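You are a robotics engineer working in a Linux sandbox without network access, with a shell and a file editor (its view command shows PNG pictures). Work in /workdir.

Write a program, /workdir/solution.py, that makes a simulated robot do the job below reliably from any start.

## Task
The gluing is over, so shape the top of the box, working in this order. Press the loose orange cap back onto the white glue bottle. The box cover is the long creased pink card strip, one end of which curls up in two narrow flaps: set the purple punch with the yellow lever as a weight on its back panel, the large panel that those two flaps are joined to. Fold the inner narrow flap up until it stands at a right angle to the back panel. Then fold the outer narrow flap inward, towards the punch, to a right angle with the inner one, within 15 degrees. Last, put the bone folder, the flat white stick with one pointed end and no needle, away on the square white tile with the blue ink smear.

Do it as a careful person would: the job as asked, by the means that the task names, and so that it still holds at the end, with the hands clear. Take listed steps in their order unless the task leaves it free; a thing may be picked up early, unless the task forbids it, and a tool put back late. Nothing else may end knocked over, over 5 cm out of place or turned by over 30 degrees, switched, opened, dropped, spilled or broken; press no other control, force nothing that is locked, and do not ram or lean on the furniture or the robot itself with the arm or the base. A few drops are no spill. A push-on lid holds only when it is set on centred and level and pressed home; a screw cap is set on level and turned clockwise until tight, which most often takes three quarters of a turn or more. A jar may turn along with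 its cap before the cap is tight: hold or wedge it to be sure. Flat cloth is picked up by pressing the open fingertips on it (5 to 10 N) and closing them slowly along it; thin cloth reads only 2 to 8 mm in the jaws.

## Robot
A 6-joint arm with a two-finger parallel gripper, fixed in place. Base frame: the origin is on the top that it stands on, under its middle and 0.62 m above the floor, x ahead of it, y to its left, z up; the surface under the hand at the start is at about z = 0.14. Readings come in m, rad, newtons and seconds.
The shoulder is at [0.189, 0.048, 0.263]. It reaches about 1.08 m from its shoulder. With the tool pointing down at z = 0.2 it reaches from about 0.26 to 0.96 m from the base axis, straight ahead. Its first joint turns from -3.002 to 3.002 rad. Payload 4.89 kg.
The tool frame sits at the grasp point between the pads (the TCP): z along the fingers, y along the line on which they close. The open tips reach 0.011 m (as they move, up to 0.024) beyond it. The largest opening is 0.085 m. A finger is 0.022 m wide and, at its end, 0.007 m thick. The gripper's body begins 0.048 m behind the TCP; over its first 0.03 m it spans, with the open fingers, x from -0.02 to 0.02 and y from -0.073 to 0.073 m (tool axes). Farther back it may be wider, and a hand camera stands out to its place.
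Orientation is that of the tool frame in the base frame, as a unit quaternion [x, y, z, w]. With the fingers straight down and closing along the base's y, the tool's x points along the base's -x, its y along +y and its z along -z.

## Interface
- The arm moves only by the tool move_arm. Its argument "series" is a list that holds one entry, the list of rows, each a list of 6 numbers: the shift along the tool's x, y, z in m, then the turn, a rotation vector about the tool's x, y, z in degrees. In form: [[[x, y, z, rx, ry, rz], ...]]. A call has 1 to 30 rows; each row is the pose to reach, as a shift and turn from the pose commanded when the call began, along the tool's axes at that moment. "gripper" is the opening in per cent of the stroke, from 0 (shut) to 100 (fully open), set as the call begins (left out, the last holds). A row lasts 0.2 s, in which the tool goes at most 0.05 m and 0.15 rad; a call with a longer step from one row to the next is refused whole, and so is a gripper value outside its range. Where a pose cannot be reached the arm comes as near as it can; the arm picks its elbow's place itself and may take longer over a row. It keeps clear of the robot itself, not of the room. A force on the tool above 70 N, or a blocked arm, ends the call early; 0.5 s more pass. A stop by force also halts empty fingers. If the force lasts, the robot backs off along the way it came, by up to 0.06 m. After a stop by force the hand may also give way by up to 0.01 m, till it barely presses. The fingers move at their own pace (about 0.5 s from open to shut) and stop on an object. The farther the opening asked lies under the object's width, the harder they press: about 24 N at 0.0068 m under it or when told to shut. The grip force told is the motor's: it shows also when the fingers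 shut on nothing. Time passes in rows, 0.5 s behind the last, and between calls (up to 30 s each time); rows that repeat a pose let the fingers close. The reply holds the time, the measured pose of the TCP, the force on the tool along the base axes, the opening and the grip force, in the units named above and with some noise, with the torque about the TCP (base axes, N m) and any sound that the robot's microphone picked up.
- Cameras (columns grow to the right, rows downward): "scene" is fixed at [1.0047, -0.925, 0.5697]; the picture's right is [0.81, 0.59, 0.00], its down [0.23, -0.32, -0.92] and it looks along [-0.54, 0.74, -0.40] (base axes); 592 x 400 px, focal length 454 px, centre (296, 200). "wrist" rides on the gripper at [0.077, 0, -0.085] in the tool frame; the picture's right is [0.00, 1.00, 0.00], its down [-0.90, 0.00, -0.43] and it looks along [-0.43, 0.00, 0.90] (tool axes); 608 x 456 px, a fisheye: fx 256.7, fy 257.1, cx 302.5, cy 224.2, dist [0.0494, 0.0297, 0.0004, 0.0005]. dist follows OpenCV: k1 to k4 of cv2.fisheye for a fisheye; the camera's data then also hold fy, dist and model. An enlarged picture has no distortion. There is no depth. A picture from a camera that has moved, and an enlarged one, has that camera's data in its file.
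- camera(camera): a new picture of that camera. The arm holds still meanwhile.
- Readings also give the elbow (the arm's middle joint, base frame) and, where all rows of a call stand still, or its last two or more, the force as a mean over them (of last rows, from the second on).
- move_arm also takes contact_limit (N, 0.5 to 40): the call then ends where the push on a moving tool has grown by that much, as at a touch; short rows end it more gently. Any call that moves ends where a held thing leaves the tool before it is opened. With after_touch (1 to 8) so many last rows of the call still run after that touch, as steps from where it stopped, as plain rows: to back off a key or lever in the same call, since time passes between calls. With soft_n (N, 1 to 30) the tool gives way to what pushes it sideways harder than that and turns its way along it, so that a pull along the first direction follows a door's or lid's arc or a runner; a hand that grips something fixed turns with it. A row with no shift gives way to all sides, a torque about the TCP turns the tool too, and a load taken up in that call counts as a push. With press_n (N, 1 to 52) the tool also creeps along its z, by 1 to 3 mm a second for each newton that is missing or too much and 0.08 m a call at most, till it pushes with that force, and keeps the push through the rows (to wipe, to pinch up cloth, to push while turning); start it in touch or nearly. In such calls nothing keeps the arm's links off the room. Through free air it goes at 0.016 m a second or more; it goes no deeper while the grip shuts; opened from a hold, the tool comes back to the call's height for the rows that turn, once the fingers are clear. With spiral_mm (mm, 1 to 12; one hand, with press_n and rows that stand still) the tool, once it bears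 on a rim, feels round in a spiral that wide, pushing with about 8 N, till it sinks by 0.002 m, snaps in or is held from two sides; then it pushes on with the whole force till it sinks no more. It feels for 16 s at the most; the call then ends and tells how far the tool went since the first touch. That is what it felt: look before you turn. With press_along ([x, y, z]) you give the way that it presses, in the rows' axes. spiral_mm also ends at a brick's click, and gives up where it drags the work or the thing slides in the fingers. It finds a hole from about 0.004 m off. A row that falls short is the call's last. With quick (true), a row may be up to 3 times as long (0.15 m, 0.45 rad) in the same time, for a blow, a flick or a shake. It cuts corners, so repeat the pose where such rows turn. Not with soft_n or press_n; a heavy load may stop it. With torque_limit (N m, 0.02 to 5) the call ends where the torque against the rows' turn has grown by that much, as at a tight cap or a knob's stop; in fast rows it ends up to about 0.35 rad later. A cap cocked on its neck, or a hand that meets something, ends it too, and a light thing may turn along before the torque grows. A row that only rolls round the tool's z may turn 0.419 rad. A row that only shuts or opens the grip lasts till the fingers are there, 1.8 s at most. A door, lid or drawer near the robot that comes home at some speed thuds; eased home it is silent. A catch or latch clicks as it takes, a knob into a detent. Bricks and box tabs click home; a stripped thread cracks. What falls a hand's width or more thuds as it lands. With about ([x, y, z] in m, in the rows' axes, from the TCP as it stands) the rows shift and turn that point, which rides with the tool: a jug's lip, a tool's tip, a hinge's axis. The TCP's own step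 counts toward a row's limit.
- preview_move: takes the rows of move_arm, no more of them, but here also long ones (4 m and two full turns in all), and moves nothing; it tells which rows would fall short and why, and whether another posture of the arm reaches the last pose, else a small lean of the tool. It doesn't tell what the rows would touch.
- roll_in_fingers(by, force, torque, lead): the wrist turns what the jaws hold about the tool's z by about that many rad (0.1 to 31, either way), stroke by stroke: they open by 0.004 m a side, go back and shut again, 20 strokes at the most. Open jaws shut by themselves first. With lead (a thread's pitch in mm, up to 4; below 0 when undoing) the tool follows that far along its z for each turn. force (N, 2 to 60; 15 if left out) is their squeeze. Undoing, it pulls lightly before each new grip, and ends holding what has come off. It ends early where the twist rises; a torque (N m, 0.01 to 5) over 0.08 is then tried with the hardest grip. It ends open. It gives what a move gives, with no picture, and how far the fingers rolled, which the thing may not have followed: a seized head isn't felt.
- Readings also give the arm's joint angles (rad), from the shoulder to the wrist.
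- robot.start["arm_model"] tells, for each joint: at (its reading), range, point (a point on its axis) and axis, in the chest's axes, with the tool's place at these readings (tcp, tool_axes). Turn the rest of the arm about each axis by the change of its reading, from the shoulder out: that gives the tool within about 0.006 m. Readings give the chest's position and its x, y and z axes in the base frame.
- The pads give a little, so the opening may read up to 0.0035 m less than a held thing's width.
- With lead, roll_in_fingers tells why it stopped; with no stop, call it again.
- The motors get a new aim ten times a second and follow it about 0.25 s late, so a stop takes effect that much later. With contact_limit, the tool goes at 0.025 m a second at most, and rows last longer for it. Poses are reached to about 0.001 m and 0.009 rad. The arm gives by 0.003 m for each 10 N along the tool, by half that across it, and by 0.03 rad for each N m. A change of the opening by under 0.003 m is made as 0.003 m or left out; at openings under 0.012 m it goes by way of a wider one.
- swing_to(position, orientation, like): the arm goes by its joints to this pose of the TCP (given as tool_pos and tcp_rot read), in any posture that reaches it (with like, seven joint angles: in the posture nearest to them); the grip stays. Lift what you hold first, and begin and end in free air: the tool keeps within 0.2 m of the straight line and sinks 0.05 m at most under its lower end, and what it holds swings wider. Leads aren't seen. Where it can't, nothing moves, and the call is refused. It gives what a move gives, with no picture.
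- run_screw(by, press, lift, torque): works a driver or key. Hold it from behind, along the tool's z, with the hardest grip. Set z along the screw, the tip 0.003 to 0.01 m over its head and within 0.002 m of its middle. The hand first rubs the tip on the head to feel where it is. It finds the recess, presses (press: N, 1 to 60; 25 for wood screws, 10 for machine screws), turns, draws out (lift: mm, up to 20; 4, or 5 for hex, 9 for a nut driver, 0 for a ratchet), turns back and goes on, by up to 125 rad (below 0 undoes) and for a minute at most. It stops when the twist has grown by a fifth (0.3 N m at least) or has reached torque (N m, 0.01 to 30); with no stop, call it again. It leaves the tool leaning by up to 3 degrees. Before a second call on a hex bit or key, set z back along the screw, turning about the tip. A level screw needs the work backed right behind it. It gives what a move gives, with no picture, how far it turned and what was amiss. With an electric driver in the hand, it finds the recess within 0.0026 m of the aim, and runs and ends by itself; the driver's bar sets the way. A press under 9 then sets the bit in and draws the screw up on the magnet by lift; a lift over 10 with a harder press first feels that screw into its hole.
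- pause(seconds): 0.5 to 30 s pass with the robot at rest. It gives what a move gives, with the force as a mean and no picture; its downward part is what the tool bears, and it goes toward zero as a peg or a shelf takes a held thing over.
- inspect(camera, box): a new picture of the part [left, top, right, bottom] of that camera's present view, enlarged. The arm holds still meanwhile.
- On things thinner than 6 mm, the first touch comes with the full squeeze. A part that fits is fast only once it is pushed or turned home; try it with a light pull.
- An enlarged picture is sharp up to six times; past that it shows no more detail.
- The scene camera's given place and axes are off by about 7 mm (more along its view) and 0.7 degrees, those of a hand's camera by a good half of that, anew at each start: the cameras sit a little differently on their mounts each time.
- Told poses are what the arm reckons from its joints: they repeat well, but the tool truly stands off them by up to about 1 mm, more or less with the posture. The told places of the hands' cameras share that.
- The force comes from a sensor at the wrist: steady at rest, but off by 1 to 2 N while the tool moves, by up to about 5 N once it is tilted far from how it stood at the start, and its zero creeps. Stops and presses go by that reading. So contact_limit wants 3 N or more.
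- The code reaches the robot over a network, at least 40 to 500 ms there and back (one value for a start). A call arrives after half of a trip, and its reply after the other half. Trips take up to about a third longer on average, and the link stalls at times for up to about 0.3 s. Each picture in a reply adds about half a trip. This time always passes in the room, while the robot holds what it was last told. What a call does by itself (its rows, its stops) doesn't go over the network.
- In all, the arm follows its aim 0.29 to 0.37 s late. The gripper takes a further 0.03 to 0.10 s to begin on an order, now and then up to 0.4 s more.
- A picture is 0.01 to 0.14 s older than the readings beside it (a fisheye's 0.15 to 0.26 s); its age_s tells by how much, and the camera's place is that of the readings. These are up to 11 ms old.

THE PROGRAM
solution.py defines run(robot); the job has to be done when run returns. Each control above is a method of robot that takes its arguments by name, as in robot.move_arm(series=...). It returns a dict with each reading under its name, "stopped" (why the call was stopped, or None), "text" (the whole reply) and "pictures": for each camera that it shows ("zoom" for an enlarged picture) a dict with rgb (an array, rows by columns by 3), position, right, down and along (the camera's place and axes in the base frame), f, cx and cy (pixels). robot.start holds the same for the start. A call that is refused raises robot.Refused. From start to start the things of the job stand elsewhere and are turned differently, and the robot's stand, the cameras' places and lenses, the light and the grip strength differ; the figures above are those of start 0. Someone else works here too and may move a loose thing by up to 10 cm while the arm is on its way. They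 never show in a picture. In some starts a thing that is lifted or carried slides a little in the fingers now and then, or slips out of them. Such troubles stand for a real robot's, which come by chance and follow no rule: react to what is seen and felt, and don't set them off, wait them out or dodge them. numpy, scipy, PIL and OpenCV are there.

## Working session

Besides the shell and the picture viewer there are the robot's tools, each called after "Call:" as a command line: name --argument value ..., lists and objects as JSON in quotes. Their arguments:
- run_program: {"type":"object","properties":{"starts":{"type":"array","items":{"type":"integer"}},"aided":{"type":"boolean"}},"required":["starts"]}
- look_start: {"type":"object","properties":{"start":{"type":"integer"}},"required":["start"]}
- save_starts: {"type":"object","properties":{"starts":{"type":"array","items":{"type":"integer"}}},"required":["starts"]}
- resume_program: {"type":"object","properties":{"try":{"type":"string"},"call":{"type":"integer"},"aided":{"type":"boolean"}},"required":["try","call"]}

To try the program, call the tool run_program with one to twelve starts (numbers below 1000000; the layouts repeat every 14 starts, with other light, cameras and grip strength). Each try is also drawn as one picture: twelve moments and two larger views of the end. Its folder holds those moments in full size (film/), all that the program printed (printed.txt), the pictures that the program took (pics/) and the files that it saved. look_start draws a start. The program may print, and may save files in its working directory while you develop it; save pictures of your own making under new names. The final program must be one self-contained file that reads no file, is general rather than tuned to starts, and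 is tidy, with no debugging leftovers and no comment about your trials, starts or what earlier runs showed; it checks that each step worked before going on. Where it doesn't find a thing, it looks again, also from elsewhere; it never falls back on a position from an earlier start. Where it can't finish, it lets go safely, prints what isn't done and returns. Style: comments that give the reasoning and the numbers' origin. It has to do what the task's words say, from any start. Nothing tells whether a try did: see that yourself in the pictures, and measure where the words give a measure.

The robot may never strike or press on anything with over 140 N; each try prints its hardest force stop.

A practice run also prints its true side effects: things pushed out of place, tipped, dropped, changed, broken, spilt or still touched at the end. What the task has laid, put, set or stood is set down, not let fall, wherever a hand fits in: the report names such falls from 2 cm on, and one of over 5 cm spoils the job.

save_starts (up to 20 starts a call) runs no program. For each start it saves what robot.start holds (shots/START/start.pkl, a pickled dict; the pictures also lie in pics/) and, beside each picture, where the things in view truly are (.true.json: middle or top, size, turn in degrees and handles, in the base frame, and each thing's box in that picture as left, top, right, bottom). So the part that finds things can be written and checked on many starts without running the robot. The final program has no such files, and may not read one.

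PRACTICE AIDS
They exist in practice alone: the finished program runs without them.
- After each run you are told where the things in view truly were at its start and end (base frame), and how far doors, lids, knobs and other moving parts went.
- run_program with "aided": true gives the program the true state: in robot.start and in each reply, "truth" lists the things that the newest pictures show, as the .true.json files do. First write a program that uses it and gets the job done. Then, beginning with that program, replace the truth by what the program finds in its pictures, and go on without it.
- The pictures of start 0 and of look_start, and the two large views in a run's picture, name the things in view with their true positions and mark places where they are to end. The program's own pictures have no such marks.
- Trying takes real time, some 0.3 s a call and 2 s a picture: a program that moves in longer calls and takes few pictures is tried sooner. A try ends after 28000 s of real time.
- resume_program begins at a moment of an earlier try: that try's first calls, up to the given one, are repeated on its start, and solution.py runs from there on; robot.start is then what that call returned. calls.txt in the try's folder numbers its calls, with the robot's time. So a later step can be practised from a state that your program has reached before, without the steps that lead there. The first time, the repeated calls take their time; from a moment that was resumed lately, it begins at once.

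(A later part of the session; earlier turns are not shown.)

```bash
cd /workdir && ls -la . src dev && wc -l src/*.py && cat src/0_head.py src/1_shapes.py
```

```text
.:
total 172
drwxr-xr-x  8 agent agent  4096 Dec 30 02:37 .
drwxr-xr-x 22 root  root   4096 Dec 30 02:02 ..
-rw-r--r--  1 agent agent 67223 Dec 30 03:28 all.py
drwxr-xr-x  2 agent agent  4096 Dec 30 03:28 dev
drwxr-xr-x  2 agent agent  4096 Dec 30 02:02 pics
drwxr-xr-x 26 agent agent  4096 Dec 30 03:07 runs
drwxr-xr-x 22 agent agent  4096 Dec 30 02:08 shots
-rw-r--r--  1 agent agent 69918 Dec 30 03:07 solution.py
drwxr-xr-x  2 agent agent  4096 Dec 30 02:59 src
drwxr-xr-x  3 agent agent  4096 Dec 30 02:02 start0

dev:
total 15336
drwxr-xr-x 2 agent agent    4096 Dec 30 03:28 .
drwxr-xr-x 8 agent agent    4096 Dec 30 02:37 ..
-rw-r--r-- 1 agent agent 1162106 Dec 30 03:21 a.png
-rw-r--r-- 1 agent agent  502467 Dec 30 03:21 b.png
-rw-r--r-- 1 agent agent    2373 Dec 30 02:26 base.py
-rw-r--r-- 1 agent agent     219 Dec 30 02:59 build.sh
-rw-r--r-- 1 agent agent    4913 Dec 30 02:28 cal.py
-rw-r--r-- 1 agent agent    2072 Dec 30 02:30 col.py
-rw-r--r-- 1 agent agent    2203 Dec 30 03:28 common.py
-rw-r--r-- 1 agent agent     340 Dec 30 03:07 ed.py
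-rw-r--r-- 1 agent agent    1793 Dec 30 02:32 fold.py
-rw-r--r-- 1 agent agent     883 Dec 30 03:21 h.py
-rw-r--r-- 1 agent agent    1235 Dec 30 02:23 hand.py
-rw-r--r-- 1 agent agent    1654 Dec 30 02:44 lay.py
-rw-r--r-- 1 agent agent    2117 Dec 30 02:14 lib0.py
-rw-r--r-- 1 agent agent     548 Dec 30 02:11 m.py
-rw-r--r-- 1 agent agent     436 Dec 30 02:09 mont.py
-rw-r--r-- 1 agent agent    1082 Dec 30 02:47 mounts6.pkl
-rw-r--r-- 1 agent agent     999 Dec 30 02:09 ov.py
-rw-r--r-- 1 agent agent    1681 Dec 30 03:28 p.py
-rw-r--r-- 1 agent agent 2109611 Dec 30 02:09 sc0.png
-rw-r--r-- 1 agent agent 1985409 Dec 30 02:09 sc1.png
-rw-r--r-- 1 agent agent 2070610 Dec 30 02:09 sc2.png
-rw-r--r-- 1 agent agent    1907 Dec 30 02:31 shape.py
-rw-r--r-- 1 agent agent     662 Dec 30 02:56 t1.py
-rw-r--r-- 1 agent agent     631 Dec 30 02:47 t2.py
-rw-r--r-- 1 agent agent     725 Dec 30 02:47 t3.py
-rw-r--r-- 1 agent agent     895 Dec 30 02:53 t4.py
-rw-r--r-- 1 agent agent     934 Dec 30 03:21 t5.py
-rw-r--r-- 1 agent agent    1153 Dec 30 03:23 t6.py
-rw-r--r-- 1 agent agent    4133 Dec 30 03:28 tail.py
-rw-r--r-- 1 agent agent     727 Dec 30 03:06 v.py
-rw-r--r-- 1 agent agent 2569269 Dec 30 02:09 wr0.png
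-rw-r--r-- 1 agent agent 2608404 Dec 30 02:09 wr1.png
-rw-r--r-- 1 agent agent 2563120 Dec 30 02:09 wr2.png

src:
total 84
drwxr-xr-x 2 agent agent  4096 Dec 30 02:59 .
drwxr-xr-x 8 agent agent  4096 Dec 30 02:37 ..
-rw-r--r-- 1 agent agent  1718 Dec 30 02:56 0_head.py
-rw-r--r-- 1 agent agent  9979 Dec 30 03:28 1_shapes.py
-rw-r--r-- 1 agent agent 17050 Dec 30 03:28 2_vision.py
-rw-r--r-- 1 agent agent  8189 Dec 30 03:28 3_arm.py
-rw-r--r-- 1 agent agent 11138 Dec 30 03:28 4_bench.py
-rw-r--r-- 1 agent agent 19149 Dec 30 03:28 5_job.py
   61 src/0_head.py
  199 src/1_shapes.py
  309 src/2_vision.py
  193 src/3_arm.py
  232 src/4_bench.py
  384 src/5_job.py
 1378 total
"""Cap the glue, weight the box cover, fold its two flaps, put the bone folder away.

Everything is located with the wrist camera.  Its mount is first calibrated on the texture of what
lies on the table; then the known shape of each thing is fitted to the colour outlines in the
pictures.  Each step looks again just before it acts, checks its result, and is repeated if need be.

Units are metres, newtons and degrees; places are in the base frame.
"""
import copy
import itertools
from dataclasses import dataclass, field, replace
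from functools import cached_property, lru_cache

import cv2
import numpy as np
from scipy import ndimage
from scipy.optimize import least_squares
from scipy.spatial import ConvexHull
from scipy.spatial.transform import Rotation

X, Y, Z = np.eye(3)


class Setback(Exception):
    """An attempt went wrong in a way that a fresh look and another attempt may mend."""


def unit(v):
    return v / np.linalg.norm(v, axis=-1, keepdims=True)


def turn(axis, degrees):
    return Rotation.from_rotvec(np.radians(degrees) * axis).as_matrix()


def heading(v):
    return float(np.degrees(np.arctan2(v[1], v[0])))


def wrap(degrees):
    return (degrees + 180) % 360 - 180


def apart(one, other):
    """The level distance between the places of two things or poses."""
    return float(np.linalg.norm((one.place - other.place)[:2]))


class Frame:
    """Anything with a `place` and `axes` (columns: its own x, y and z)."""

    def world(self, points):
        return np.asarray(points) @ self.axes.T + self.place

    def local(self, points):
        return (np.asarray(points) - self.place) @ self.axes

    def shifted(self, by):
        return replace(self, place=self.place + by)


# ------------------------------------------------------------------------------------------------
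# Shapes.  Sizes were measured in rectified close-up pictures.  A thing's origin is the middle of
# its underside, and it is made of convex parts.
# ------------------------------------------------------------------------------------------------
CAP_HEIGHT, CAP_WIDTH = 0.030, 0.017
BOTTLE_HEIGHT = 0.132                  # to the nozzle's tip
CAP_SEAT = 0.107                       # rim of the pressed-on cap above the bottle's foot
PUNCH_LENGTH, PUNCH_WIDTH = 0.064, 0.069
FOLDER_WIDTH, FOLDER_HEIGHT = 0.020, 0.007
TILE_SIDE, TILE_HEIGHT = 0.108, 0.007
CARD_WIDTH, PANEL = 0.080, 0.092       # the back panel and the front panel are equally long
INNER_FLAP, OUTER_FLAP = 0.0343, 0.025 # the strip between the two panels is like the inner flap
CARD_THICKNESS = 0.001
HINGE = np.array([-PANEL / 2, 0, CARD_THICKNESS / 2])   # middle of the inner flap's crease
FULL_OPENING = 0.085
FINGER_HALF = 0.011                    # half a finger's width


class Part:
    """A convex body, given by its corners.  Its colour is None where it is too dark to be seen."""

    def __init__(self, colour, corners):
        self.colour, self.corners = colour, np.asarray(corners, float)
        self.middle = self.corners.mean(axis=0)
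        self.radius = np.linalg.norm(self.corners - self.middle, axis=1).max()

    def placed(self, frame):
        return Part(self.colour, frame.world(self.corners))

    @cached_property
    def faces(self):
        planes = np.unique(ConvexHull(self.corners).equations.round(6), axis=0)
        return planes[:, :3], planes[:, 3]

    def heights(self, points):
        """How far each point lies above each face: below zero for all faces if it is inside."""
        normals, offsets = self.faces
        return points @ normals.T + offsets

    def gap(self, points, most):
        """A lower bound, up to `most`, of the distance from the nearest of the points."""
        near = points[np.sum((points - self.middle) ** 2, axis=1) < (self.radius + most) ** 2]
        return self.heights(near).max(axis=1).min(initial=most)

    def entry_depths(self, eye, rays):
        """How far along each ray from the eye it enters the part; infinite where it misses."""
        sight = self.middle - eye
        if np.max(rays @ sight) ** 2 < sight @ sight - self.radius ** 2:
            return np.full(len(rays), np.inf)
        slopes = rays @ self.faces[0].T + 1e-12
        depths = -self.heights(eye) / slopes
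        enter = np.where(slopes < 0, depths, 0).max(axis=1)
        return np.where(enter < np.where(slopes > 0, depths, np.inf).min(axis=1), enter, np.inf)

    @cached_property
    def surface(self):
        """Points all over the part, about 4 mm apart."""
        ticks = [np.arange(axis.min(), axis.max() + 0.004, 0.004) for axis in self.corners.T]
        grid = np.stack(np.meshgrid(*ticks), axis=-1).reshape(-1, 3)
        heights = self.heights(grid)
        height = heights.max(axis=1, keepdims=True)
        return (grid - height * self.faces[0][heights.argmax(axis=1)])[np.abs(height[:, 0]) < 0.0025]


def lathe(*rings):
    """Corners of a round body from its (radius, height) rings."""
    angles = np.linspace(0, 2 * np.pi, 24, endpoint=False)
    return np.array([(r * np.cos(a), r * np.sin(a), z) for r, z in rings for a in angles])


def slab(length, width, radius, z):
    """Corners of a level rectangle with rounded corners."""
    return np.array([(sx * (length / 2 - radius + radius * np.cos(a)),
                      sy * (width / 2 - radius + radius * np.sin(a)), z)
                     for sx in (-1, 1) for sy in (-1, 1) for a in np.linspace(0, np.pi / 2, 5)])


def flap_direction(angle):
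    """Which way a flap points, in the card's axes, when it is raised by `angle` from flat."""
    return np.array([-np.cos(np.radians(angle)), 0, np.sin(np.radians(angle))])


def card_parts(inner, outer, bottom, front):
    """The strip runs along x, flaps at -x.  Each crease's angle is taken from its neighbour."""
    def panel(start, direction, *rungs):
        skin = CARD_THICKNESS / 2 * np.array([-direction[2], 0, direction[0]])
        return Part('pink', [start + along * direction + side * half * Y + face * skin
                             for along, half in rungs for side in (-1, 1) for face in (-1, 1)])

    half, far = CARD_WIDTH / 2, HINGE + PANEL * X
    up, on = flap_direction(inner), flap_direction(180 - bottom)
    return [panel(HINGE, X, (0, half), (PANEL, half)),
            panel(far, on, (0, half), (INNER_FLAP, half)),
            panel(far + INNER_FLAP * on, flap_direction(180 - bottom - front),
                  (0, half), (PANEL, half)),
            panel(HINGE, up, (0, half), (INNER_FLAP, half)),
            panel(HINGE + INNER_FLAP * up, flap_direction(inner + outer), (0, half),
                  (OUTER_FLAP - 0.007, half), (OUTER_FLAP - 0.002, half - 0.002),
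                  (OUTER_FLAP, half - 0.007))]


CAP_CORNERS = lathe((CAP_WIDTH / 2, 0), (CAP_WIDTH / 2, CAP_HEIGHT))
FOLDER_OUTLINE = [(x, side * half) for side in (-1, 1) for x, half in (
    (-0.0885, 0.0095), (0.04, 0.0102), (0.06, 0.009), (0.075, 0.0055), (0.0885, 0.001))]
BOTTLE_PARTS = [Part('label', lathe((0.0165, 0.001), (0.0175, 0.004), (0.0175, 0.082), (0.011, 0.094))),
                Part('orange', lathe((0.011, 0.094), (0.011, 0.106)))]
RIGID_PARTS = {
    'cap': [Part('orange', CAP_CORNERS)],
    'bottle': BOTTLE_PARTS + [Part('white', lathe((0.0062, 0.106), (0.0045, 0.120),
                                                  (0.001, BOTTLE_HEIGHT)))],
    'capped bottle': BOTTLE_PARTS + [Part('orange', CAP_CORNERS + CAP_SEAT * Z)],
    # The lever rises towards +x.
    'punch': [Part('purple', np.vstack([
                  slab(PUNCH_LENGTH - 2 * inset, PUNCH_WIDTH - 2 * inset, 0.017 - inset, z)
                  for inset, z in ((0, 0.009), (0, 0.022), (0.0025, 0.028), (0.008, 0.0305))])),
              Part('yellow', np.vstack([
                  slab(0.032, 0.029, 0.008, z) @ turn(Y, -17).T + (0.028, 0, 0.035)
                  for z in (-0.002, 0.002)])),
              Part(None, np.vstack([slab(PUNCH_LENGTH - 0.002, PUNCH_WIDTH - 0.002, 0.016, z)
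                                    for z in (0, 0.009)]))],
    # The pointed end is at +x.  The lower half of the sides lies in shade.
    'folder': [Part(colour, [(x, y, z) for x, y in FOLDER_OUTLINE for z in heights])
               for colour, heights in (('white', (0.004, FOLDER_HEIGHT - 0.001)), (None, (0, 0.003)))],
    'tile': [Part('inked', np.vstack([slab(TILE_SIDE, TILE_SIDE, 0.002, z)
                                      for z in (0.002, TILE_HEIGHT)]))],
}


@dataclass(frozen=True, eq=False)
class Thing(Frame):
    shape: str
    place: np.ndarray = field(default_factory=lambda: np.zeros(3))
    axes: np.ndarray = field(default_factory=lambda: np.eye(3))
    # The card's creases: inner flap, outer flap, and the two at the far end.  The default, a
    # loosely curled strip, is only where a fit begins.
    creases: np.ndarray = field(default_factory=lambda: np.array([25.0, 55.0, 5.0, 10.0]))

    @property
    def yaw(self):
        return heading(self.axes[:, 0])

    @property
    def tilt(self):
        return float(np.degrees(np.arccos(np.clip(self.axes[2, 2], -1, 1))))

    @cached_property
    def parts(self):
        own = card_parts(*self.creases) if self.shape == 'card' else RIGID_PARTS[self.shape]
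        return [part.placed(self) for part in own]

    def changed(self, step):
        """The thing after a step as made by `freedom`."""
        spin = Rotation.from_rotvec(step[3:6], degrees=True).as_matrix()
        return Thing(self.shape, self.place + step[:3], spin @ self.axes, self.creases + step[6:])

    def seen_from(self, frame):
        return replace(self, place=frame.local(self.place), axes=frame.axes.T @ self.axes)

    def riding(self, frame):
        """The thing, given in this frame's terms, in the base frame."""
        return replace(self, place=frame.world(self.place), axes=frame.axes @ self.axes)


def freedom(shifts=(), turns=(), creases=(0, 0, 0, 0)):
    """The ways in which a fit may change a thing, a row each, scaled to the change expected."""
    rows = [np.r_[s, np.zeros(7)] for s in shifts] + [np.r_[0, 0, 0, t, 0, 0, 0, 0] for t in turns]
    return np.array(rows + [np.r_[np.zeros(6), c] for c in np.diag(creases) if c.any()])


def tip_reach(opening):
    """How far the tips stand beyond the TCP: they swing on 57 mm links, from 11 to 24 mm."""
    return 0.024 - 0.057 + np.sqrt(0.057 ** 2 - (opening / 2 - 0.0063) ** 2)


@lru_cache(maxsize=None)
def hand_parts(opening):
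    """The hand in the tool frame: the parts that its camera sees, and the rest."""
    def prism(x_range, outline):
        return Part(None, [(x, y, z) for y, z in outline for x in x_range])

    def block(x_range, half, z_range):
        return prism(x_range, itertools.product((-half, half), z_range))

    gap, tip = opening / 2, tip_reach(opening)
    seen = [block((-0.02, 0.02), 0.03, (-0.05, -0.08))]
    for s in (-1, 1):
        seen.append(prism((-FINGER_HALF, FINGER_HALF),
                          [(s * gap, tip), (s * (gap + 0.007), tip), (s * (gap + 0.013), tip - 0.007),
                           (s * (gap + 0.013), tip - 0.04), (s * gap, tip - 0.04)]))
        seen.append(prism((-0.018, 0.018),
                          [(s * gap, tip - 0.04), (s * (gap + 0.031), tip - 0.042),
                           (s * (0.062 + 0.25 * gap), -0.06 - 0.4 * gap),
                           (s * (0.058 + 0.25 * gap), -0.072 - 0.5 * gap), (s * 0.005, -0.09)]))
    unseen = [Part(None, lathe((0.04, -0.1), (0.045, -0.24))[::2]),   # motor housing and flange
              block((-0.056, -0.033), 0.018, (-0.08, -0.122)),           # plug box
              block((0.04, 0.1), 0.02, (-0.083, -0.12))]                 # camera and bracket
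    return seen, unseen
```

```bash
cd /workdir && cat src/2_vision.py
```

```text
# ------------------------------------------------------------------------------------------------
# Seeing
# ------------------------------------------------------------------------------------------------
def colour_masks(rgb):
    """Which pixels show which colour.  The limits lie midway between the things' colours and the
    dark brown table (hue 12, saturation 0.3, value 0.2), with room for casts and shade."""
    hue, sat, val = cv2.split(cv2.cvtColor(
        cv2.GaussianBlur(rgb.astype(np.float32) / 255, (0, 0), 0.6), cv2.COLOR_RGB2HSV))
    hue, chroma = (hue + 60) % 360 - 60, sat * val
    # Being nearly as bright as the brightest pixel nearby parts white things from glare round them.
    bright = val > np.maximum(0.33, 0.58 * ndimage.maximum_filter(val, 11))
    masks = {'orange': (hue > 18) & (hue < 39) & (sat > 0.36) & (chroma > 0.12),
             'yellow': (hue > 36) & (hue < 62) & (sat > 0.35) & (chroma > 0.16),
             'pink': (hue > -10) & (hue < 17) & (sat > 0.3) & (chroma > 0.15),
             'purple': ((hue > 243) | (hue < -35)) & (sat > 0.13) & (val > 0.25),
             'blue': (hue > 212) & (hue < 243) & (sat > 0.12) & (val > 0.25),
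             'white': (sat < 0.25) & bright}
    masks['label'] = masks['white'] | masks['orange'] | (bright & (hue > 18) & (hue < 60))
    masks['inked'] = masks['white'] | masks['blue']
    # Print, highlights and the flowered patch are holes in a face, not outlines.
    for colour in ('pink', 'purple', 'yellow', 'label', 'inked'):
        masks[colour] = ndimage.binary_fill_holes(masks[colour])
    masks['bare'] = (chroma < 0.13) & (val < 0.42)
    return masks


def true_to_edges(mask, rgb):
    """The mask with its outline moved to where the colour is halfway between that inside and that
    outside.  A fixed limit alone lets blur fatten bright faces and thin shaded ones."""
    image, disc = rgb.astype(np.float32), cv2.getStructuringElement(cv2.MORPH_ELLIPSE, (5, 5))
    core, grown = (change(mask.astype(np.float32), disc) for change in (cv2.erode, cv2.dilate))
    weights = [cv2.GaussianBlur(zone, (0, 0), 1.5) for zone in (core, 1 - grown)]
    inner, outer = (cv2.GaussianBlur(image * zone[..., None], (0, 0), 1.5) / (weight[..., None] + 1e-9)
                    for zone, weight in zip((core, 1 - grown), weights))
    nearer = np.sum((image - (inner + outer) / 2) * (inner - outer), axis=-1) > 0
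    return np.where((grown > core) & (np.minimum(*weights) > 1e-3), nearer, mask)


WHITES = {'white', 'label', 'inked'}    # no edge shows between any two of these


def sample(image, pixels, outside=0.0):
    """The image's values at fractional (column, row) places."""
    return ndimage.map_coordinates(image, [pixels[..., 1], pixels[..., 0]], output=float, order=1,
                                   cval=outside)


class Picture:
    """A picture of the wrist camera, with the hand as it stood and the camera's mount error.
    `clear` marks the pixels that are lit and not hidden by the hand."""

    def __init__(self, data, hand, opening, mount):
        self.data, self.rgb = data, data['rgb']
        self.hand, self.opening = hand, opening
        self.told_axes = np.column_stack([data['right'], data['down'], data['along']])
        self.masks = colour_masks(self.rgb)
        self.distances = {}
        self.set_mount(mount)

    def set_mount(self, mount):
        self.eye = self.data['position'] + self.told_axes @ mount[:3]
        self.axes = self.told_axes @ Rotation.from_rotvec(mount[3:]).as_matrix()
        rows, columns = np.indices(self.rgb.shape[:2])
        # The lens goes dark at 1.2 focal lengths from the middle.
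        lit = np.hypot(columns - self.data['cx'], rows - self.data['cy']) < 1.13 * self.data['f']
        fingers = [part.placed(self.hand) for part in hand_parts(self.opening)[0]]
        self.clear = ndimage.binary_erosion(lit, iterations=2) & ~self.cover(fingers, grow=3)

    def past(self, held):
        """The same picture without the pixels of a thing in the hand."""
        other = copy.copy(self)
        other.clear = self.clear & ~self.cover(held.riding(self.hand).parts, grow=8)
        return other

    def project(self, points):
        x, y, z = np.moveaxis((points - self.eye) @ self.axes, -1, 0)
        radius = np.hypot(x, y) + 1e-12
        angle = np.minimum(np.arctan2(radius, z), 1.5)
        scale = angle * np.polyval([*self.data['dist'][::-1], 1], angle ** 2) / radius
        return np.stack([self.data['cx'] + self.data['f'] * scale * x,
                         self.data['cy'] + self.data['fy'] * scale * y], axis=-1)

    def outline(self, corners):
        """Weights that blend a convex part's corners into points about 3 px apart on its outline."""
        rays = corners - self.eye
        ahead = unit(rays.mean(axis=0))
        across = np.linalg.svd(ahead[None])[2][1:].T
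        flat = rays @ across / np.maximum(rays @ ahead, 1e-3)[:, None]
        ring = cv2.convexHull(flat.astype(np.float32), returnPoints=False).ravel()
        ring = np.append(ring, ring[0])
        length = np.r_[0, np.cumsum(np.linalg.norm(np.diff(unit(rays[ring]), axis=0), axis=1))]
        count = max(36, int(length[-1] * self.data['f'] / 3))
        at = np.interp(np.linspace(0, length[-1], count, endpoint=False), length, np.arange(len(ring)))
        edge, weights = at.astype(int), np.zeros((count, len(corners)))
        weights[np.arange(count), ring[edge]] += 1 - at % 1
        weights[np.arange(count), ring[edge + 1]] += at % 1
        return weights

    def cover(self, parts, grow=0):
        """The pixels that these convex parts cover, grown by so many pixels."""
        mask = np.zeros(self.rgb.shape[:2], np.uint8)
        for part in parts:
            pixels = self.project(self.outline(part.corners) @ part.corners)
            cv2.fillPoly(mask, [np.round(pixels).astype(np.int32)], 1)
        return cv2.dilate(mask, np.ones((2 * grow + 1,) * 2, np.uint8)) > 0

    def distance(self, colour):
        """Each pixel's distance from the colour's outline: below zero inside the colour."""
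        if colour not in self.distances:
            inside = true_to_edges(self.masks[colour], self.rgb).astype(np.uint8)
            depth, gap = (cv2.distanceTransform(m, cv2.DIST_L2, cv2.DIST_MASK_PRECISE)
                          for m in (inside, 1 - inside))
            self.distances[colour] = np.where(inside, 0.5 - depth, np.minimum(gap, 200) - 0.5)
        return self.distances[colour]


class Plan:
    """A grid over the half of the robot's reach in which the table stands."""
    LOW, HIGH = np.array([0.2, -0.85]), np.array([1.15, 0.25])

    def __init__(self, cell):
        self.cell = cell
        axes = [np.arange(low, high, cell) for low, high in zip(self.LOW, self.HIGH)]
        self.xy = np.stack(np.meshgrid(*axes), axis=-1)
        self.shape = self.xy.shape[:2]

    def points(self, z):
        return np.dstack([self.xy, np.full(self.shape, z)])

    def cells(self, points):
        return (points[..., :2] - self.LOW) / self.cell

    def warp(self, picture, z, *images):
        """Images of a picture laid onto the level plane at z, and where that picture sees it."""
        points = self.points(z)
        pixels = picture.project(points).astype(np.float32)
        seen, *laid = (cv2.remap(image.astype(np.float32), pixels, None, cv2.INTER_LINEAR)
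                       for image in (picture.clear, *images))
        # Beyond 63 degrees from the vertical, things smear too much.
        steep = np.linalg.norm(points - picture.eye, axis=-1) < 2.2 * (picture.eye[2] - z)
        return (seen > 0.99) & steep, *laid

    def share(self, pictures, colour, z):
        """For each cell at height z, the share of the pictures seeing it that show the colour;
        a little less where only few see it."""
        views = [self.warp(picture, z, picture.masks[colour]) for picture in pictures]
        count = sum(seen.astype(np.float32) for seen, _ in views)
        return sum(seen * mask for seen, mask in views) / (count + 0.3)


def calibrate(pictures, table):
    """The camera's mount error (shift and turn in its own axes).

    The told mount is several millimetres off, too much for the nozzle and the flaps.  The true
    one makes the rays through the same speck of texture meet, from whichever side it is seen.
    """
    plan, sift, features = Plan(0.001), cv2.SIFT_create(contrastThreshold=0.02), []
    for picture in pictures:
        seen, grey = plan.warp(picture, table, cv2.cvtColor(picture.rgb, cv2.COLOR_RGB2GRAY))
        inner = cv2.erode(seen.astype(np.uint8), np.ones((21, 21), np.uint8))
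        keys = [key for key in sift.detect(grey.astype(np.uint8), inner) if key.size < 14]
        keys, looks = sift.compute(grey.astype(np.uint8), keys)
        if len(keys) > 1:
            spots = np.array([[*(plan.LOW + plan.cell * np.array(key.pt)), table] for key in keys])
            features.append((picture, spots, unit(spots - picture.eye) @ picture.axes, looks))
    pairs = []
    for (one, spots1, rays1, looks1), (two, spots2, rays2, looks2) in \
            itertools.combinations(features, 2):
        near = np.linalg.norm(spots1[:, None] - spots2, axis=-1) < 0.04
        for match in cv2.BFMatcher().knnMatch(looks1, looks2, 2, near.astype(np.uint8)):
            if len(match) == 2 and match[0].distance < min(220, 0.7 * match[1].distance):
                pairs.append([(one.data['position'], one.told_axes, rays1[match[0].queryIdx]),
                              (two.data['position'], two.told_axes, rays2[match[0].trainIdx])])
    if len(pairs) < 60:
        raise Setback('too little texture to calibrate the wrist camera')
    eyes, axes, rays = (np.array([[view[k] for view in pair] for pair in pairs]) for k in range(3))

    def misses(mount):
        eye = eyes + axes @ mount[:3]
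        ray = np.einsum('nvij,nvj->nvi', axes, rays @ Rotation.from_rotvec(mount[3:]).as_matrix().T)
        gaps = np.sum((eye[:, 1] - eye[:, 0]) * unit(np.cross(ray[:, 0], ray[:, 1])), axis=1)
        # Scales: 0.5 mm of noise in a match; the stated mount errors of 4 mm and 0.4 degrees.
        return np.r_[gaps / 0.0005, mount[:3] / 0.004, mount[3:] / 0.007]

    mount = np.zeros(6)
    for tolerance in (5, 1):
        mount = least_squares(misses, mount, loss='cauchy', f_scale=tolerance, x_scale=0.005).x
    return mount


@dataclass
class Sighting:
    thing: Thing
    score: float        # 0 to 1: how well colours and outline agree with the shape
    in_view: float      # the share of its outline that the best picture shows


def visible_outline(picture, parts, others):
    """For each coloured part, the weights of its outline points that the picture should show as an edge
    of its colour, and the share of all such edges that lies in view."""
    shown, total = {}, 0
    for index, part in enumerate(parts):
        if part.colour is None:
            continue
        weights = picture.outline(part.corners)
        points = weights @ part.corners
        depths, rays = np.linalg.norm(points - picture.eye, axis=1), unit(points - picture.eye)
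        outward = unit(np.cross(rays, np.roll(rays, 1, axis=0) - np.roll(rays, -1, axis=0)))
        outward *= np.sign(np.sum(outward * (rays - rays.mean(axis=0))))
        beside = unit(rays + 2.5 / picture.data['f'] * outward)
        # What lies just outside the outline must be neither in front nor of a like colour.
        rest = [other for other in parts + others if other is not part]
        hits = np.array([other.entry_depths(picture.eye, beside) for other in rest] + [depths + 1])
        alike = WHITES if part.colour in WHITES else {part.colour}
        first = hits.argmin(axis=0)
        edge = np.array([other.colour not in alike for other in rest] + [True])[first]
        edge &= hits.min(axis=0) > depths - 0.002
        total += np.sum(edge | (first >= len(parts) - 1))
        shown[index] = weights[edge & (sample(picture.clear, picture.project(points)) > 0.99)]
    return shown, sum(map(len, shown.values())) / max(total, 1)


def fit(thing, pictures, ways, neighbours=()):
    """Change the thing in the given ways until its outline lies on the colour edges.

    Gauss-Newton steps, with a tolerance (px) for stray points that narrows as the fit closes in.
    One more unknown, the swell, takes up how much blur fattens the masks.
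    """
    others = [part for neighbour in neighbours for part in neighbour.parts]
    amounts, swell = np.zeros(len(ways)), 0.0

    def residuals(variants):
        """Outline errors of several variants of the thing, for the first variant's points."""
        errors, fills, views = [np.zeros((len(variants), 0))], [[0.0]], []
        for picture in pictures:
            shown, share = visible_outline(picture, variants[0].parts, others)
            views.append(share)
            for index, weights in shown.items():
                part = variants[0].parts[index]
                if len(weights):
                    points = weights @ np.array([each.parts[index].corners for each in variants])
                    errors.append(sample(picture.distance(part.colour), picture.project(points)))
                    inward = picture.project(0.8 * points[0] + 0.2 * part.middle)
                    fills.append(sample(picture.masks[part.colour], inward))
        return np.hstack(errors), np.concatenate(fills).mean(), max(views)

    for tolerance in (12, 8, 5, 3, 2, 1.5, 1, 1, 1):
        nudges = np.vstack([np.zeros(len(ways)), 0.02 * np.eye(len(ways))])
        errors = residuals([thing.changed((amounts + n) @ ways) for n in nudges])[0]
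        slopes = np.column_stack([(errors[1:] - errors[0]).T / 0.02, np.ones(errors.shape[1])])
        # Neighbouring points err alike, so each counts a fifth against the prior.
        weights = 0.2 / (1 + ((errors[0] + swell) / tolerance) ** 2) ** 2
        prior = np.r_[np.ones(len(ways)), 25 * tolerance ** 2]
        step = np.linalg.solve(slopes.T * weights @ slopes + np.diag(prior),
                               -slopes.T @ (weights * (errors[0] + swell))
                               - prior * np.r_[amounts, swell])
        amounts, swell = amounts + step[:-1], float(np.clip(swell + step[-1], -1, 1))
    fitted = thing.changed(amounts @ ways)
    errors, filled, in_view = residuals([fitted])
    on_edge = np.sum(np.abs(errors + swell) < 1.8) / max(errors.size, 30)
    return Sighting(fitted, float(on_edge * filled), in_view)


# What a search looks for: the heights at which a thing's first part shows, and the turns after
# which its footprint looks about the same (none for a round thing).
SEARCH = {'cap': ((0.015,), ()), 'bottle': ((0.03, 0.055, 0.08), ()), 'tile': ((0.007,), (0,)),
          'punch': ((0.022,), (0, 90, 180, 270)), 'card': ((0.005,), (0, 180)),
          'folder': ((0.004,), (0, 180))}


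def guesses(name, model, pictures, table, within):
    """Rough poses of a thing like `model`, up to `within` from it: where its footprint best
    matches its colour, seen from above."""
    heights, alike = SEARCH[name]
    plan, parts = Plan(0.003), Thing(model.shape, creases=model.creases).parts
    colour = parts[0].colour
    footprint = np.vstack([part.corners for part in parts if part.colour == colour])
    middle = (footprint.min(axis=0) + footprint.max(axis=0)) / 2 * X
    footprint = footprint - middle
    share = np.prod([plan.share(pictures, colour, table + height) for height in heights], axis=0)
    reach = int(np.abs(footprint[:, :2]).max() * 1.3 / plan.cell) + 6
    yaws, scores = range(0, 180, 6) if alike else [0], []
    for yaw in yaws:
        inside = np.zeros((2 * reach + 1,) * 2, np.uint8)
        corners = np.round((footprint @ turn(Z, yaw).T)[:, :2] / plan.cell + reach)
        cv2.fillConvexPoly(inside, cv2.convexHull(corners.astype(np.int32)), 1)
        rim = cv2.dilate(inside, np.ones((9, 9), np.uint8)) - cv2.dilate(inside, np.ones((3, 3)))
        scores.append(cv2.filter2D(share, -1, inside / inside.sum() - 0.7 * rim / rim.sum(),
                                   borderType=cv2.BORDER_CONSTANT))
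    best, best_yaw = np.max(scores, axis=0), np.argmax(scores, axis=0)
    best[np.linalg.norm(plan.xy - model.place[:2], axis=-1) > within] = 0
    if name == 'tile':      # the blue smear tells it from other white squares
        best *= cv2.blur(plan.share(pictures, 'blue', table + TILE_HEIGHT), (11, 11)) > 0.2
    least = max(0.15, 0.5 * best.max())
    for _ in range(4):
        cell = np.unravel_index(best.argmax(), best.shape)
        if best[cell] < least:
            return
        for extra in alike or (0,):
            axes = turn(Z, yaws[best_yaw[cell]] + extra)
            yield replace(model, place=np.r_[plan.xy[cell], table] - axes @ middle, axes=axes)
        best[np.linalg.norm(plan.xy - plan.xy[cell], axis=-1) < 0.03] = 0


def on_table(name, creases=(0, 0, 0, 0)):
    """The freedom of a thing that stands on the table."""
    return freedom([0.02 * X, 0.02 * Y], [15 * Z] if SEARCH[name][1] else [], creases)
```

```bash
cd /workdir && cat src/3_arm.py src/4_bench.py
```

```text
# ------------------------------------------------------------------------------------------------
# The arm.  Its lengths are those of robot.start["arm_model"].
# ------------------------------------------------------------------------------------------------
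SHOULDER = np.array([0.06, 0.0, 0.263])     # where the first two joints' axes cross
ARM_LENGTH = 0.425 + 0.392                  # upper arm and forearm, stretched
SIDE_STEP = 0.134                           # the hand stands this far left of the arm's plane
WRIST_LINK, HAND_LENGTH = 0.100, 0.242
MOST_TWIST = 165                            # the last joint ends at 175 degrees
CAMERA, CAMERA_SLANT = np.array([0.077, 0.0, -0.085]), 25.5     # in the tool frame


@dataclass(frozen=True, eq=False)
class Pose(Frame):
    """A pose of the hand.  With no yaw and no pitch the fingers point down, close along the
    base's y, and the camera is on the robot's side.  A pitch below zero leans the tips away from
    the camera's side.  The line on which the fingers close is always level."""
    place: np.ndarray
    yaw: float = 0.0
    pitch: float = 0.0

    @cached_property
    def axes(self):
        return turn(Z, self.yaw) @ np.diag([-1.0, 1.0, -1.0]) @ turn(Y, self.pitch)

    @staticmethod
    def like(frame):
        pitch = np.degrees(np.arctan2(frame.axes[2, 0], -frame.axes[2, 2]))
        return Pose(frame.place, heading(frame.axes[:, 1]) - 90, float(pitch))

    def putting(self, point, place):
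        """The same attitude, with this point of the tool frame at that place."""
        return replace(self, place=place - self.axes @ point)

    @cached_property
    def bearing(self):
        """The first joint's angle."""
        wrist = self.world(-HAND_LENGTH * Z) - SHOULDER
        return heading(wrist) - np.degrees(np.arcsin(SIDE_STEP / max(np.hypot(*wrist[:2]), SIDE_STEP)))

    @property
    def twist(self):
        """The last joint's angle, near enough."""
        return wrap(self.yaw - self.bearing)

    @cached_property
    def wrist(self):
        """The middles of the two wrist housings and of the forearm's end."""
        centre, left = self.world(-HAND_LENGTH * Z), turn(Z, self.bearing) @ Y
        root = centre - WRIST_LINK * unit(np.cross(self.axes[:, 2], left))
        return np.array([centre, root, root - SIDE_STEP * left])

    @property
    def slack(self):
        """How much the arm has to spare; 10 mm are kept back, as a stretched arm moves badly."""
        return ARM_LENGTH - 0.01 - np.linalg.norm(self.wrist[2] - SHOULDER)

    @property
    def reachable(self):
        return self.slack >= 0 and abs(self.twist) <= MOST_TWIST

    def raised(self, height):
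        """The pose higher up, drawn in towards the robot as far as the arm's reach demands."""
        pose = self.shifted(height * Z)
        while pose.slack < 0:
            pose = pose.shifted((pose.slack - 0.001) * (turn(Z, pose.bearing) @ X))
        return pose


def between(poses, step, swing=7.0):
    """Poses along the way through these, at most `step` and `swing` apart, without the first.
    The hand turns the way round that its last joint allows."""
    way = []
    for one, two in zip(poses, poses[1:]):
        start, end = (np.r_[pose.place, pose.bearing + pose.twist, pose.pitch] for pose in (one, two))
        count = max(np.linalg.norm((end - start)[:3]) / step, np.hypot(*(end - start)[3:]) / swing)
        rows = np.linspace(start, end, max(1, int(np.ceil(count))) + 1)[1:]
        way += [Pose(row[:3], *row[3:]).raised(0) for row in rows]
    return way


class Arm:
    """Turns poses into rows, and keeps the newest readings."""

    def __init__(self, robot):
        self.robot, self.readings = robot, robot.start

    @property
    def hand(self):
        return Thing('hand', np.array(self.readings['tool_pos'], float),
                     Rotation.from_quat(self.readings['tcp_rot']).as_matrix())

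    @property
    def pose(self):
        return Pose.like(self.hand)

    @property
    def opening(self):
        return round(float(np.clip(self.readings['gripper_width'], 0, FULL_OPENING)), 3)

    def heard(self, *sounds):
        lines = [line for line in self.readings['text'].splitlines() if line.startswith('heard')]
        return any(sound in line for line in lines for sound in sounds)

    def follow(self, way, **options):
        """Go through the poses, a row each, and rest at the last.  Tells why it stopped, if so."""
        way = way + way[-1:]
        for first in range(0, len(way), 30):
            hand = self.hand
            rows = [[*hand.local(pose.place).tolist(),
                     *Rotation.from_matrix(hand.axes.T @ pose.axes).as_rotvec(degrees=True).tolist()]
                    for pose in way[first:first + 30]]
            self.readings = self.robot.move_arm(series=[rows], **options)
            if self.readings['stopped']:
                return self.readings['stopped']
        return None

    def move(self, *poses, step=0.04, **options):
        """Go through free air."""
        stopped = self.follow(between([self.pose, *poses], step), **options)
        if stopped or np.linalg.norm(self.pose.place - poses[-1].place) > 0.01:
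            raise Setback(f'the arm did not get where it should ({stopped})')

    def feel(self, near, far, force):
        """Go to `near` and creep on to `far`, until something pushes back.  Tells if it did.
        Rows of 1.5 mm keep the overshoot, which comes of the arm's lag, to a few newtons."""
        way = between([self.pose, near], 0.005) + between([near, far], 0.0015)
        return self.follow(way, contact_limit=force) is not None

    def set_opening(self, opening):
        self.follow([self.pose] * 3, gripper=100 * float(np.clip(opening / FULL_OPENING, 0, 1)))


# ------------------------------------------------------------------------------------------------
# Keeping clear
# ------------------------------------------------------------------------------------------------
AMPLE, SCANT = 0.015, 0.002     # more room than AMPLE is no better; less than SCANT is none


def cloud(things):
    return np.vstack([part.surface for thing in things for part in thing.parts] + [np.zeros((0, 3))])


def room(poses, parts, points):
    """The least gap, up to AMPLE, between the points and the parts riding with the hand or the
    arm's wrist, whose housings reach 60 mm from their middles."""
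    least = AMPLE
    for pose in poses:
        local = pose.local(points)
        local = local[np.sum(local ** 2, axis=1) < 0.26 ** 2]
        for part in parts:
            least = part.gap(local, least) if least > 0 else least
        high = points[points[:, 2] > pose.wrist[:, 2].min() - 0.06 - AMPLE]
        least = np.linalg.norm(high[:, None] - pose.wrist, axis=-1).min(initial=least + 0.06) - 0.06
    return least


def whole_hand(opening):
    return list(itertools.chain(*hand_parts(round(opening, 3))))


def column(pose):
    """The pose and the way straight down to it."""
    return [pose.raised(height) for height in (0, 0.015, 0.03, 0.06, 0.09, 0.12)]


def choose(options, room_for):
    """Of (cost, option) pairs, the option whose room less its cost is greatest; None if none has
    room.  A cost tells how much room one would give up to avoid the option."""
    best, best_worth = None, -np.inf
    for cost, option in sorted(options, key=lambda pair: pair[0]):
        if AMPLE - cost <= best_worth:
            break
        gap = room_for(option)
        if gap >= SCANT and gap - cost > best_worth:
            best, best_worth = option, gap - cost
    return best


@dataclass(frozen=True, eq=False)
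class Grip:
    """A way to take a thing: where the tips' lowest edge is, in the thing's frame; the hand's yaw
    against the thing's; its pitch; and how far it is open on the way in."""
    spot: np.ndarray
    yaw: float
    pitch: float
    opening: float

    def on(self, thing):
        edge = np.array([-FINGER_HALF * np.sign(self.pitch), 0, tip_reach(self.opening)])
        level = Thing(thing.shape, thing.place, turn(Z, thing.yaw))
        return Pose(thing.place, thing.yaw + self.yaw, self.pitch).putting(edge, level.world(self.spot))


# ------------------------------------------------------------------------------------------------
# What is where, and how things are moved
# ------------------------------------------------------------------------------------------------
NAMES = ('bottle', 'punch', 'card', 'tile', 'folder', 'cap')    # the plainest to find come first
FOUND = 0.45            # right sightings score 0.5 to 1, most wrong ones under 0.3
ALOFT = 0.19            # TCP above the table at which the tips clear the bottle by 30 mm
# Heights at which a load may be carried.  At the lowest, a slip does no harm, and the fingers
# pass over the fallen thing without dragging it along.
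CARRYING = (0.04, 0.065, 0.16)

# Looking round: (x, y, height of the TCP above the table, yaw, pitch).  The first ring sees the
# reachable table from all sides, as the calibration needs; the second fills in between and beyond.
RINGS = [[(0.60, -0.20, 0.26, 0, 0), (0.74, -0.42, 0.22, 0, 0), (0.62, -0.38, 0.22, 90, -15),
          (0.60, -0.30, 0.22, 0, -25), (0.62, -0.32, 0.23, -90, -10), (0.60, -0.36, 0.24, -170, 10)],
         [(0.60, -0.55, 0.22, -90, 0), (0.42, -0.50, 0.24, -30, 0), (0.42, -0.22, 0.26, 60, 0),
          (0.58, -0.10, 0.28, 60, -10), (0.80, -0.25, 0.24, 0, -10), (0.76, -0.50, 0.20, -40, -15)]]


class Moved(Exception):
    """Something stands elsewhere than when the plan was made, so a new plan is needed."""


@dataclass
class Load:
    name: str
    thing: Thing        # in the tool frame
    origin: Thing       # as it stood before it was taken
    width: float


def pose_for(held, goal):
    """The hand's pose that brings a thing, given in the tool frame, to the goal."""
    axes = goal.axes @ held.axes.T
    return Pose.like(Thing('hand', goal.place, axes)).putting(held.place, goal.place)


class Bench:
    """The table with its things as last seen, and the arm that looks at them and moves them."""

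    def __init__(self, robot):
        self.robot, self.arm = robot, Arm(robot)
        self.table = 0.14           # as told; measured once the camera is calibrated
        self.mount = None
        self.things = {}
        self.held = None
        self.overview = []          # the pictures of the last look round

    def others(self, *names):
        return [thing for name, thing in self.things.items() if name not in names]

    # --- looking

    def photograph(self):
        data = self.robot.camera(camera='wrist')['pictures']['wrist']
        return Picture(data, self.arm.hand, self.arm.opening,
                       np.zeros(6) if self.mount is None else self.mount)

    def sight(self, name, pictures, within=None):
        """The best sighting of a thing, from its last place and from guesses `within` of that."""
        last = self.things.get(name)
        seeds = [last] if last else []
        if within:
            seeds += guesses(name, last or Thing(name), pictures, self.table, within)
        # One picture alone cannot tell a bent crease from a shift.
        ways = on_table(name, (10, 5, 3, 3) if name == 'card' and len(pictures) > 1 else (0, 0, 0, 0))
        sightings = [fit(seed, pictures, ways, self.others(name)) for seed in seeds]
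        return max(sightings, key=lambda sighting: sighting.score, default=None)

    def survey(self):
        """Look round until every thing is found."""
        pictures, missing = [], []
        for ring in RINGS:
            for x, y, height, yaw, pitch in ring:
                self.travel(Pose(np.array([x, y, self.table + height]), yaw, pitch), FULL_OPENING)
                pictures.append(self.photograph())
            first = self.mount is None
            if first:
                try:
                    self.mount = calibrate(pictures, self.table)
                except Setback:
                    missing = ['camera calibration']
                    continue
                for picture in pictures:
                    picture.set_mount(self.mount)
            self.overview, missing = pictures, []
            for name in NAMES:
                if name == 'cap' and self.things.get('bottle', Thing('')).shape == 'capped bottle':
                    continue
                sighting = self.sight(name, pictures, within=np.inf)
                if sighting and sighting.score > FOUND:
                    self.things[name] = sighting.thing
                else:
                    missing.append(name)
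            if not missing:
                return
        raise Setback('not found: ' + ', '.join(missing))

    def glance(self, *targets, refine=True):
        """Take a picture, in which the targets must be seen, and tell which things have moved.
        These are brought up to date; with `refine`, so are the targets."""
        picture = self.photograph()
        pictures, moved = [picture.past(self.held.thing) if self.held else picture], []
        for name, last in list(self.things.items()):
            sighting = self.sight(name, pictures)
            if name in targets or (sighting.in_view > 0.3 and sighting.score < 0.6):
                elsewhere = self.sight(name, pictures, within=0.13)     # someone may move it by 0.1
                if elsewhere.score > max(FOUND, sighting.score + 0.1) and elsewhere.in_view > 0.4:
                    sighting = elsewhere
            if sighting.score > FOUND and sighting.in_view > (0.25 if name in targets else 0.6):
                # Sightings of a thing at rest differ by up to 5 mm.
                if apart(sighting.thing, last) > 0.007:
                    moved.append(name)
                if name in moved or (refine and name in targets):
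                    self.things[name] = sighting.thing
            elif name in targets:
                raise Setback(f'the {name} is not to be seen where it was')
        return moved

    # --- moving

    def aloft(self, pose):
        return pose.raised(max(0.0, self.table + ALOFT - pose.place[2]))

    def rise(self):
        if self.arm.pose.place[2] < self.table + ALOFT - 0.005:
            self.arm.move(self.aloft(self.arm.pose))

    def travel(self, goal, opening):
        """With an empty hand: up, across above everything, and down to the goal."""
        self.rise()
        self.arm.move(self.aloft(goal), goal, gripper=100 * opening / FULL_OPENING)

    def room_to_take(self, name, grip, thing=None):
        pose = grip.on(thing or self.things[name])
        if not pose.reachable:
            return -np.inf
        return room(column(pose), whole_hand(grip.opening), cloud(self.others(name)))

    def approach(self, name, grip):
        """Come to 40 mm above the grip, looking from high up and again from there."""
        self.travel(self.aloft(grip.on(self.things[name])), grip.opening)
        for _ in range(2):
            if self.glance(name):
                raise Moved
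            self.arm.move(grip.on(self.things[name]).raised(0.04))
        return grip.on(self.things[name])

    def close_on(self, name, width):
        """Shut the fingers, and note how the thing sits in them: they centre and square it."""
        self.arm.set_opening(width - 0.012)
        # The pads give by up to 3.5 mm.
        if not width - 0.006 < self.arm.opening < width + 0.004:
            raise Setback(f'the fingers closed to {self.arm.opening} m on the {name}')
        origin = self.things.pop(name)
        thing = origin.seen_from(self.arm.hand)
        if name != 'cap':
            across = thing.axes[:, 1] * np.sign(thing.axes[1, 1])
            thing = replace(thing, axes=Rotation.align_vectors([Y], [across])[0].as_matrix() @ thing.axes)
        self.held = Load(name, thing.shifted(-thing.place[1] * Y), origin, self.arm.opening)

    def pick(self, name, grip, width):
        pose = self.approach(name, grip)
        if self.arm.feel(pose, pose, force=5):
            raise Setback(f'the fingers met something on the way to the {name}')
        self.close_on(name, width)
        self.arm.move(self.arm.pose.raised(CARRYING[0]), step=0.01)

    def holding(self):
        return self.held is not None and self.arm.opening > self.held.width - 0.004

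    def check_load(self):
        if not self.holding():
            raise Setback(f'the {self.held.name} slipped out')

    def carry(self, goal):
        """Bring the load to the goal, a pose above the place where it is to go.  It is kept low,
        and goes round what stands in the way."""
        start, points = self.arm.pose, cloud(self.others())
        parts = whole_hand(self.arm.opening) + self.held.thing.parts

        def at_height(pose, height):
            underside = min(pose.world(part.corners)[:, 2].min() for part in self.held.thing.parts)
            return pose.raised(self.table + height - underside)

        options = []
        middle, straight = (start.place + goal.place) / 2, apart(start, goal)
        for height in CARRYING:
            ends = at_height(start, height), at_height(goal, height)
            if room(ends, parts, points) < SCANT:
                continue
            for shift in itertools.product(np.arange(-0.24, 0.25, 0.06), repeat=2):
                for turned in (ends[1], ends[0]):
                    via = replace(turned, place=np.r_[middle[:2] + shift, turned.place[2]])
                    detour = apart(start, via) + apart(via, goal) - straight
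                    cost = 0.1 * height + 0.02 * detour + 0.001 * (turned is ends[0])
                    if via.slack >= 0:
                        options.append((cost, [ends[0], via, ends[1], goal]))
        route = choose(options, lambda route: room(between(route[:3], 0.015, 10), parts, points))
        if route is None:
            raise Setback(f'there is no free way for the {self.held.name}')
        self.arm.move(*route, step=0.025)
        self.check_load()

    def release(self, level):
        """Leave the load standing at this level: open the fingers by 6 mm a side, and rise."""
        name, thing = self.held.name, self.held.thing.riding(self.arm.hand)
        self.arm.set_opening(self.arm.opening + 0.016)
        self.things[name] = Thing(name, np.r_[thing.place[:2], level], turn(Z, thing.yaw))
        self.held = None
        self.arm.move(self.arm.pose.raised(0.03), step=0.015)
        self.rise()

    def set_down(self, goal):
        """Lower the load until it stands, and let go.  It may have slid down in the fingers."""
        pose = pose_for(self.held.thing, goal)
        touched = self.arm.feel(pose.raised(0.006), pose.shifted(-0.008 * Z), force=4)
        self.check_load()
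        if not touched or self.arm.pose.place[2] > pose.place[2] + 0.02:
            raise Setback(f'the {self.held.name} did not come to stand where it should')
        self.release(goal.place[2])

    def let_go(self):
        """After a setback: put what is still held back where it came from, and rise."""
        if self.holding():
            self.arm.move(self.arm.pose.raised(0.01))
            self.carry(pose_for(self.held.thing, self.held.origin).raised(CARRYING[0]))
            self.set_down(self.held.origin)
        self.held = None
        self.arm.set_opening(self.arm.opening + 0.012)
        self.rise()
```

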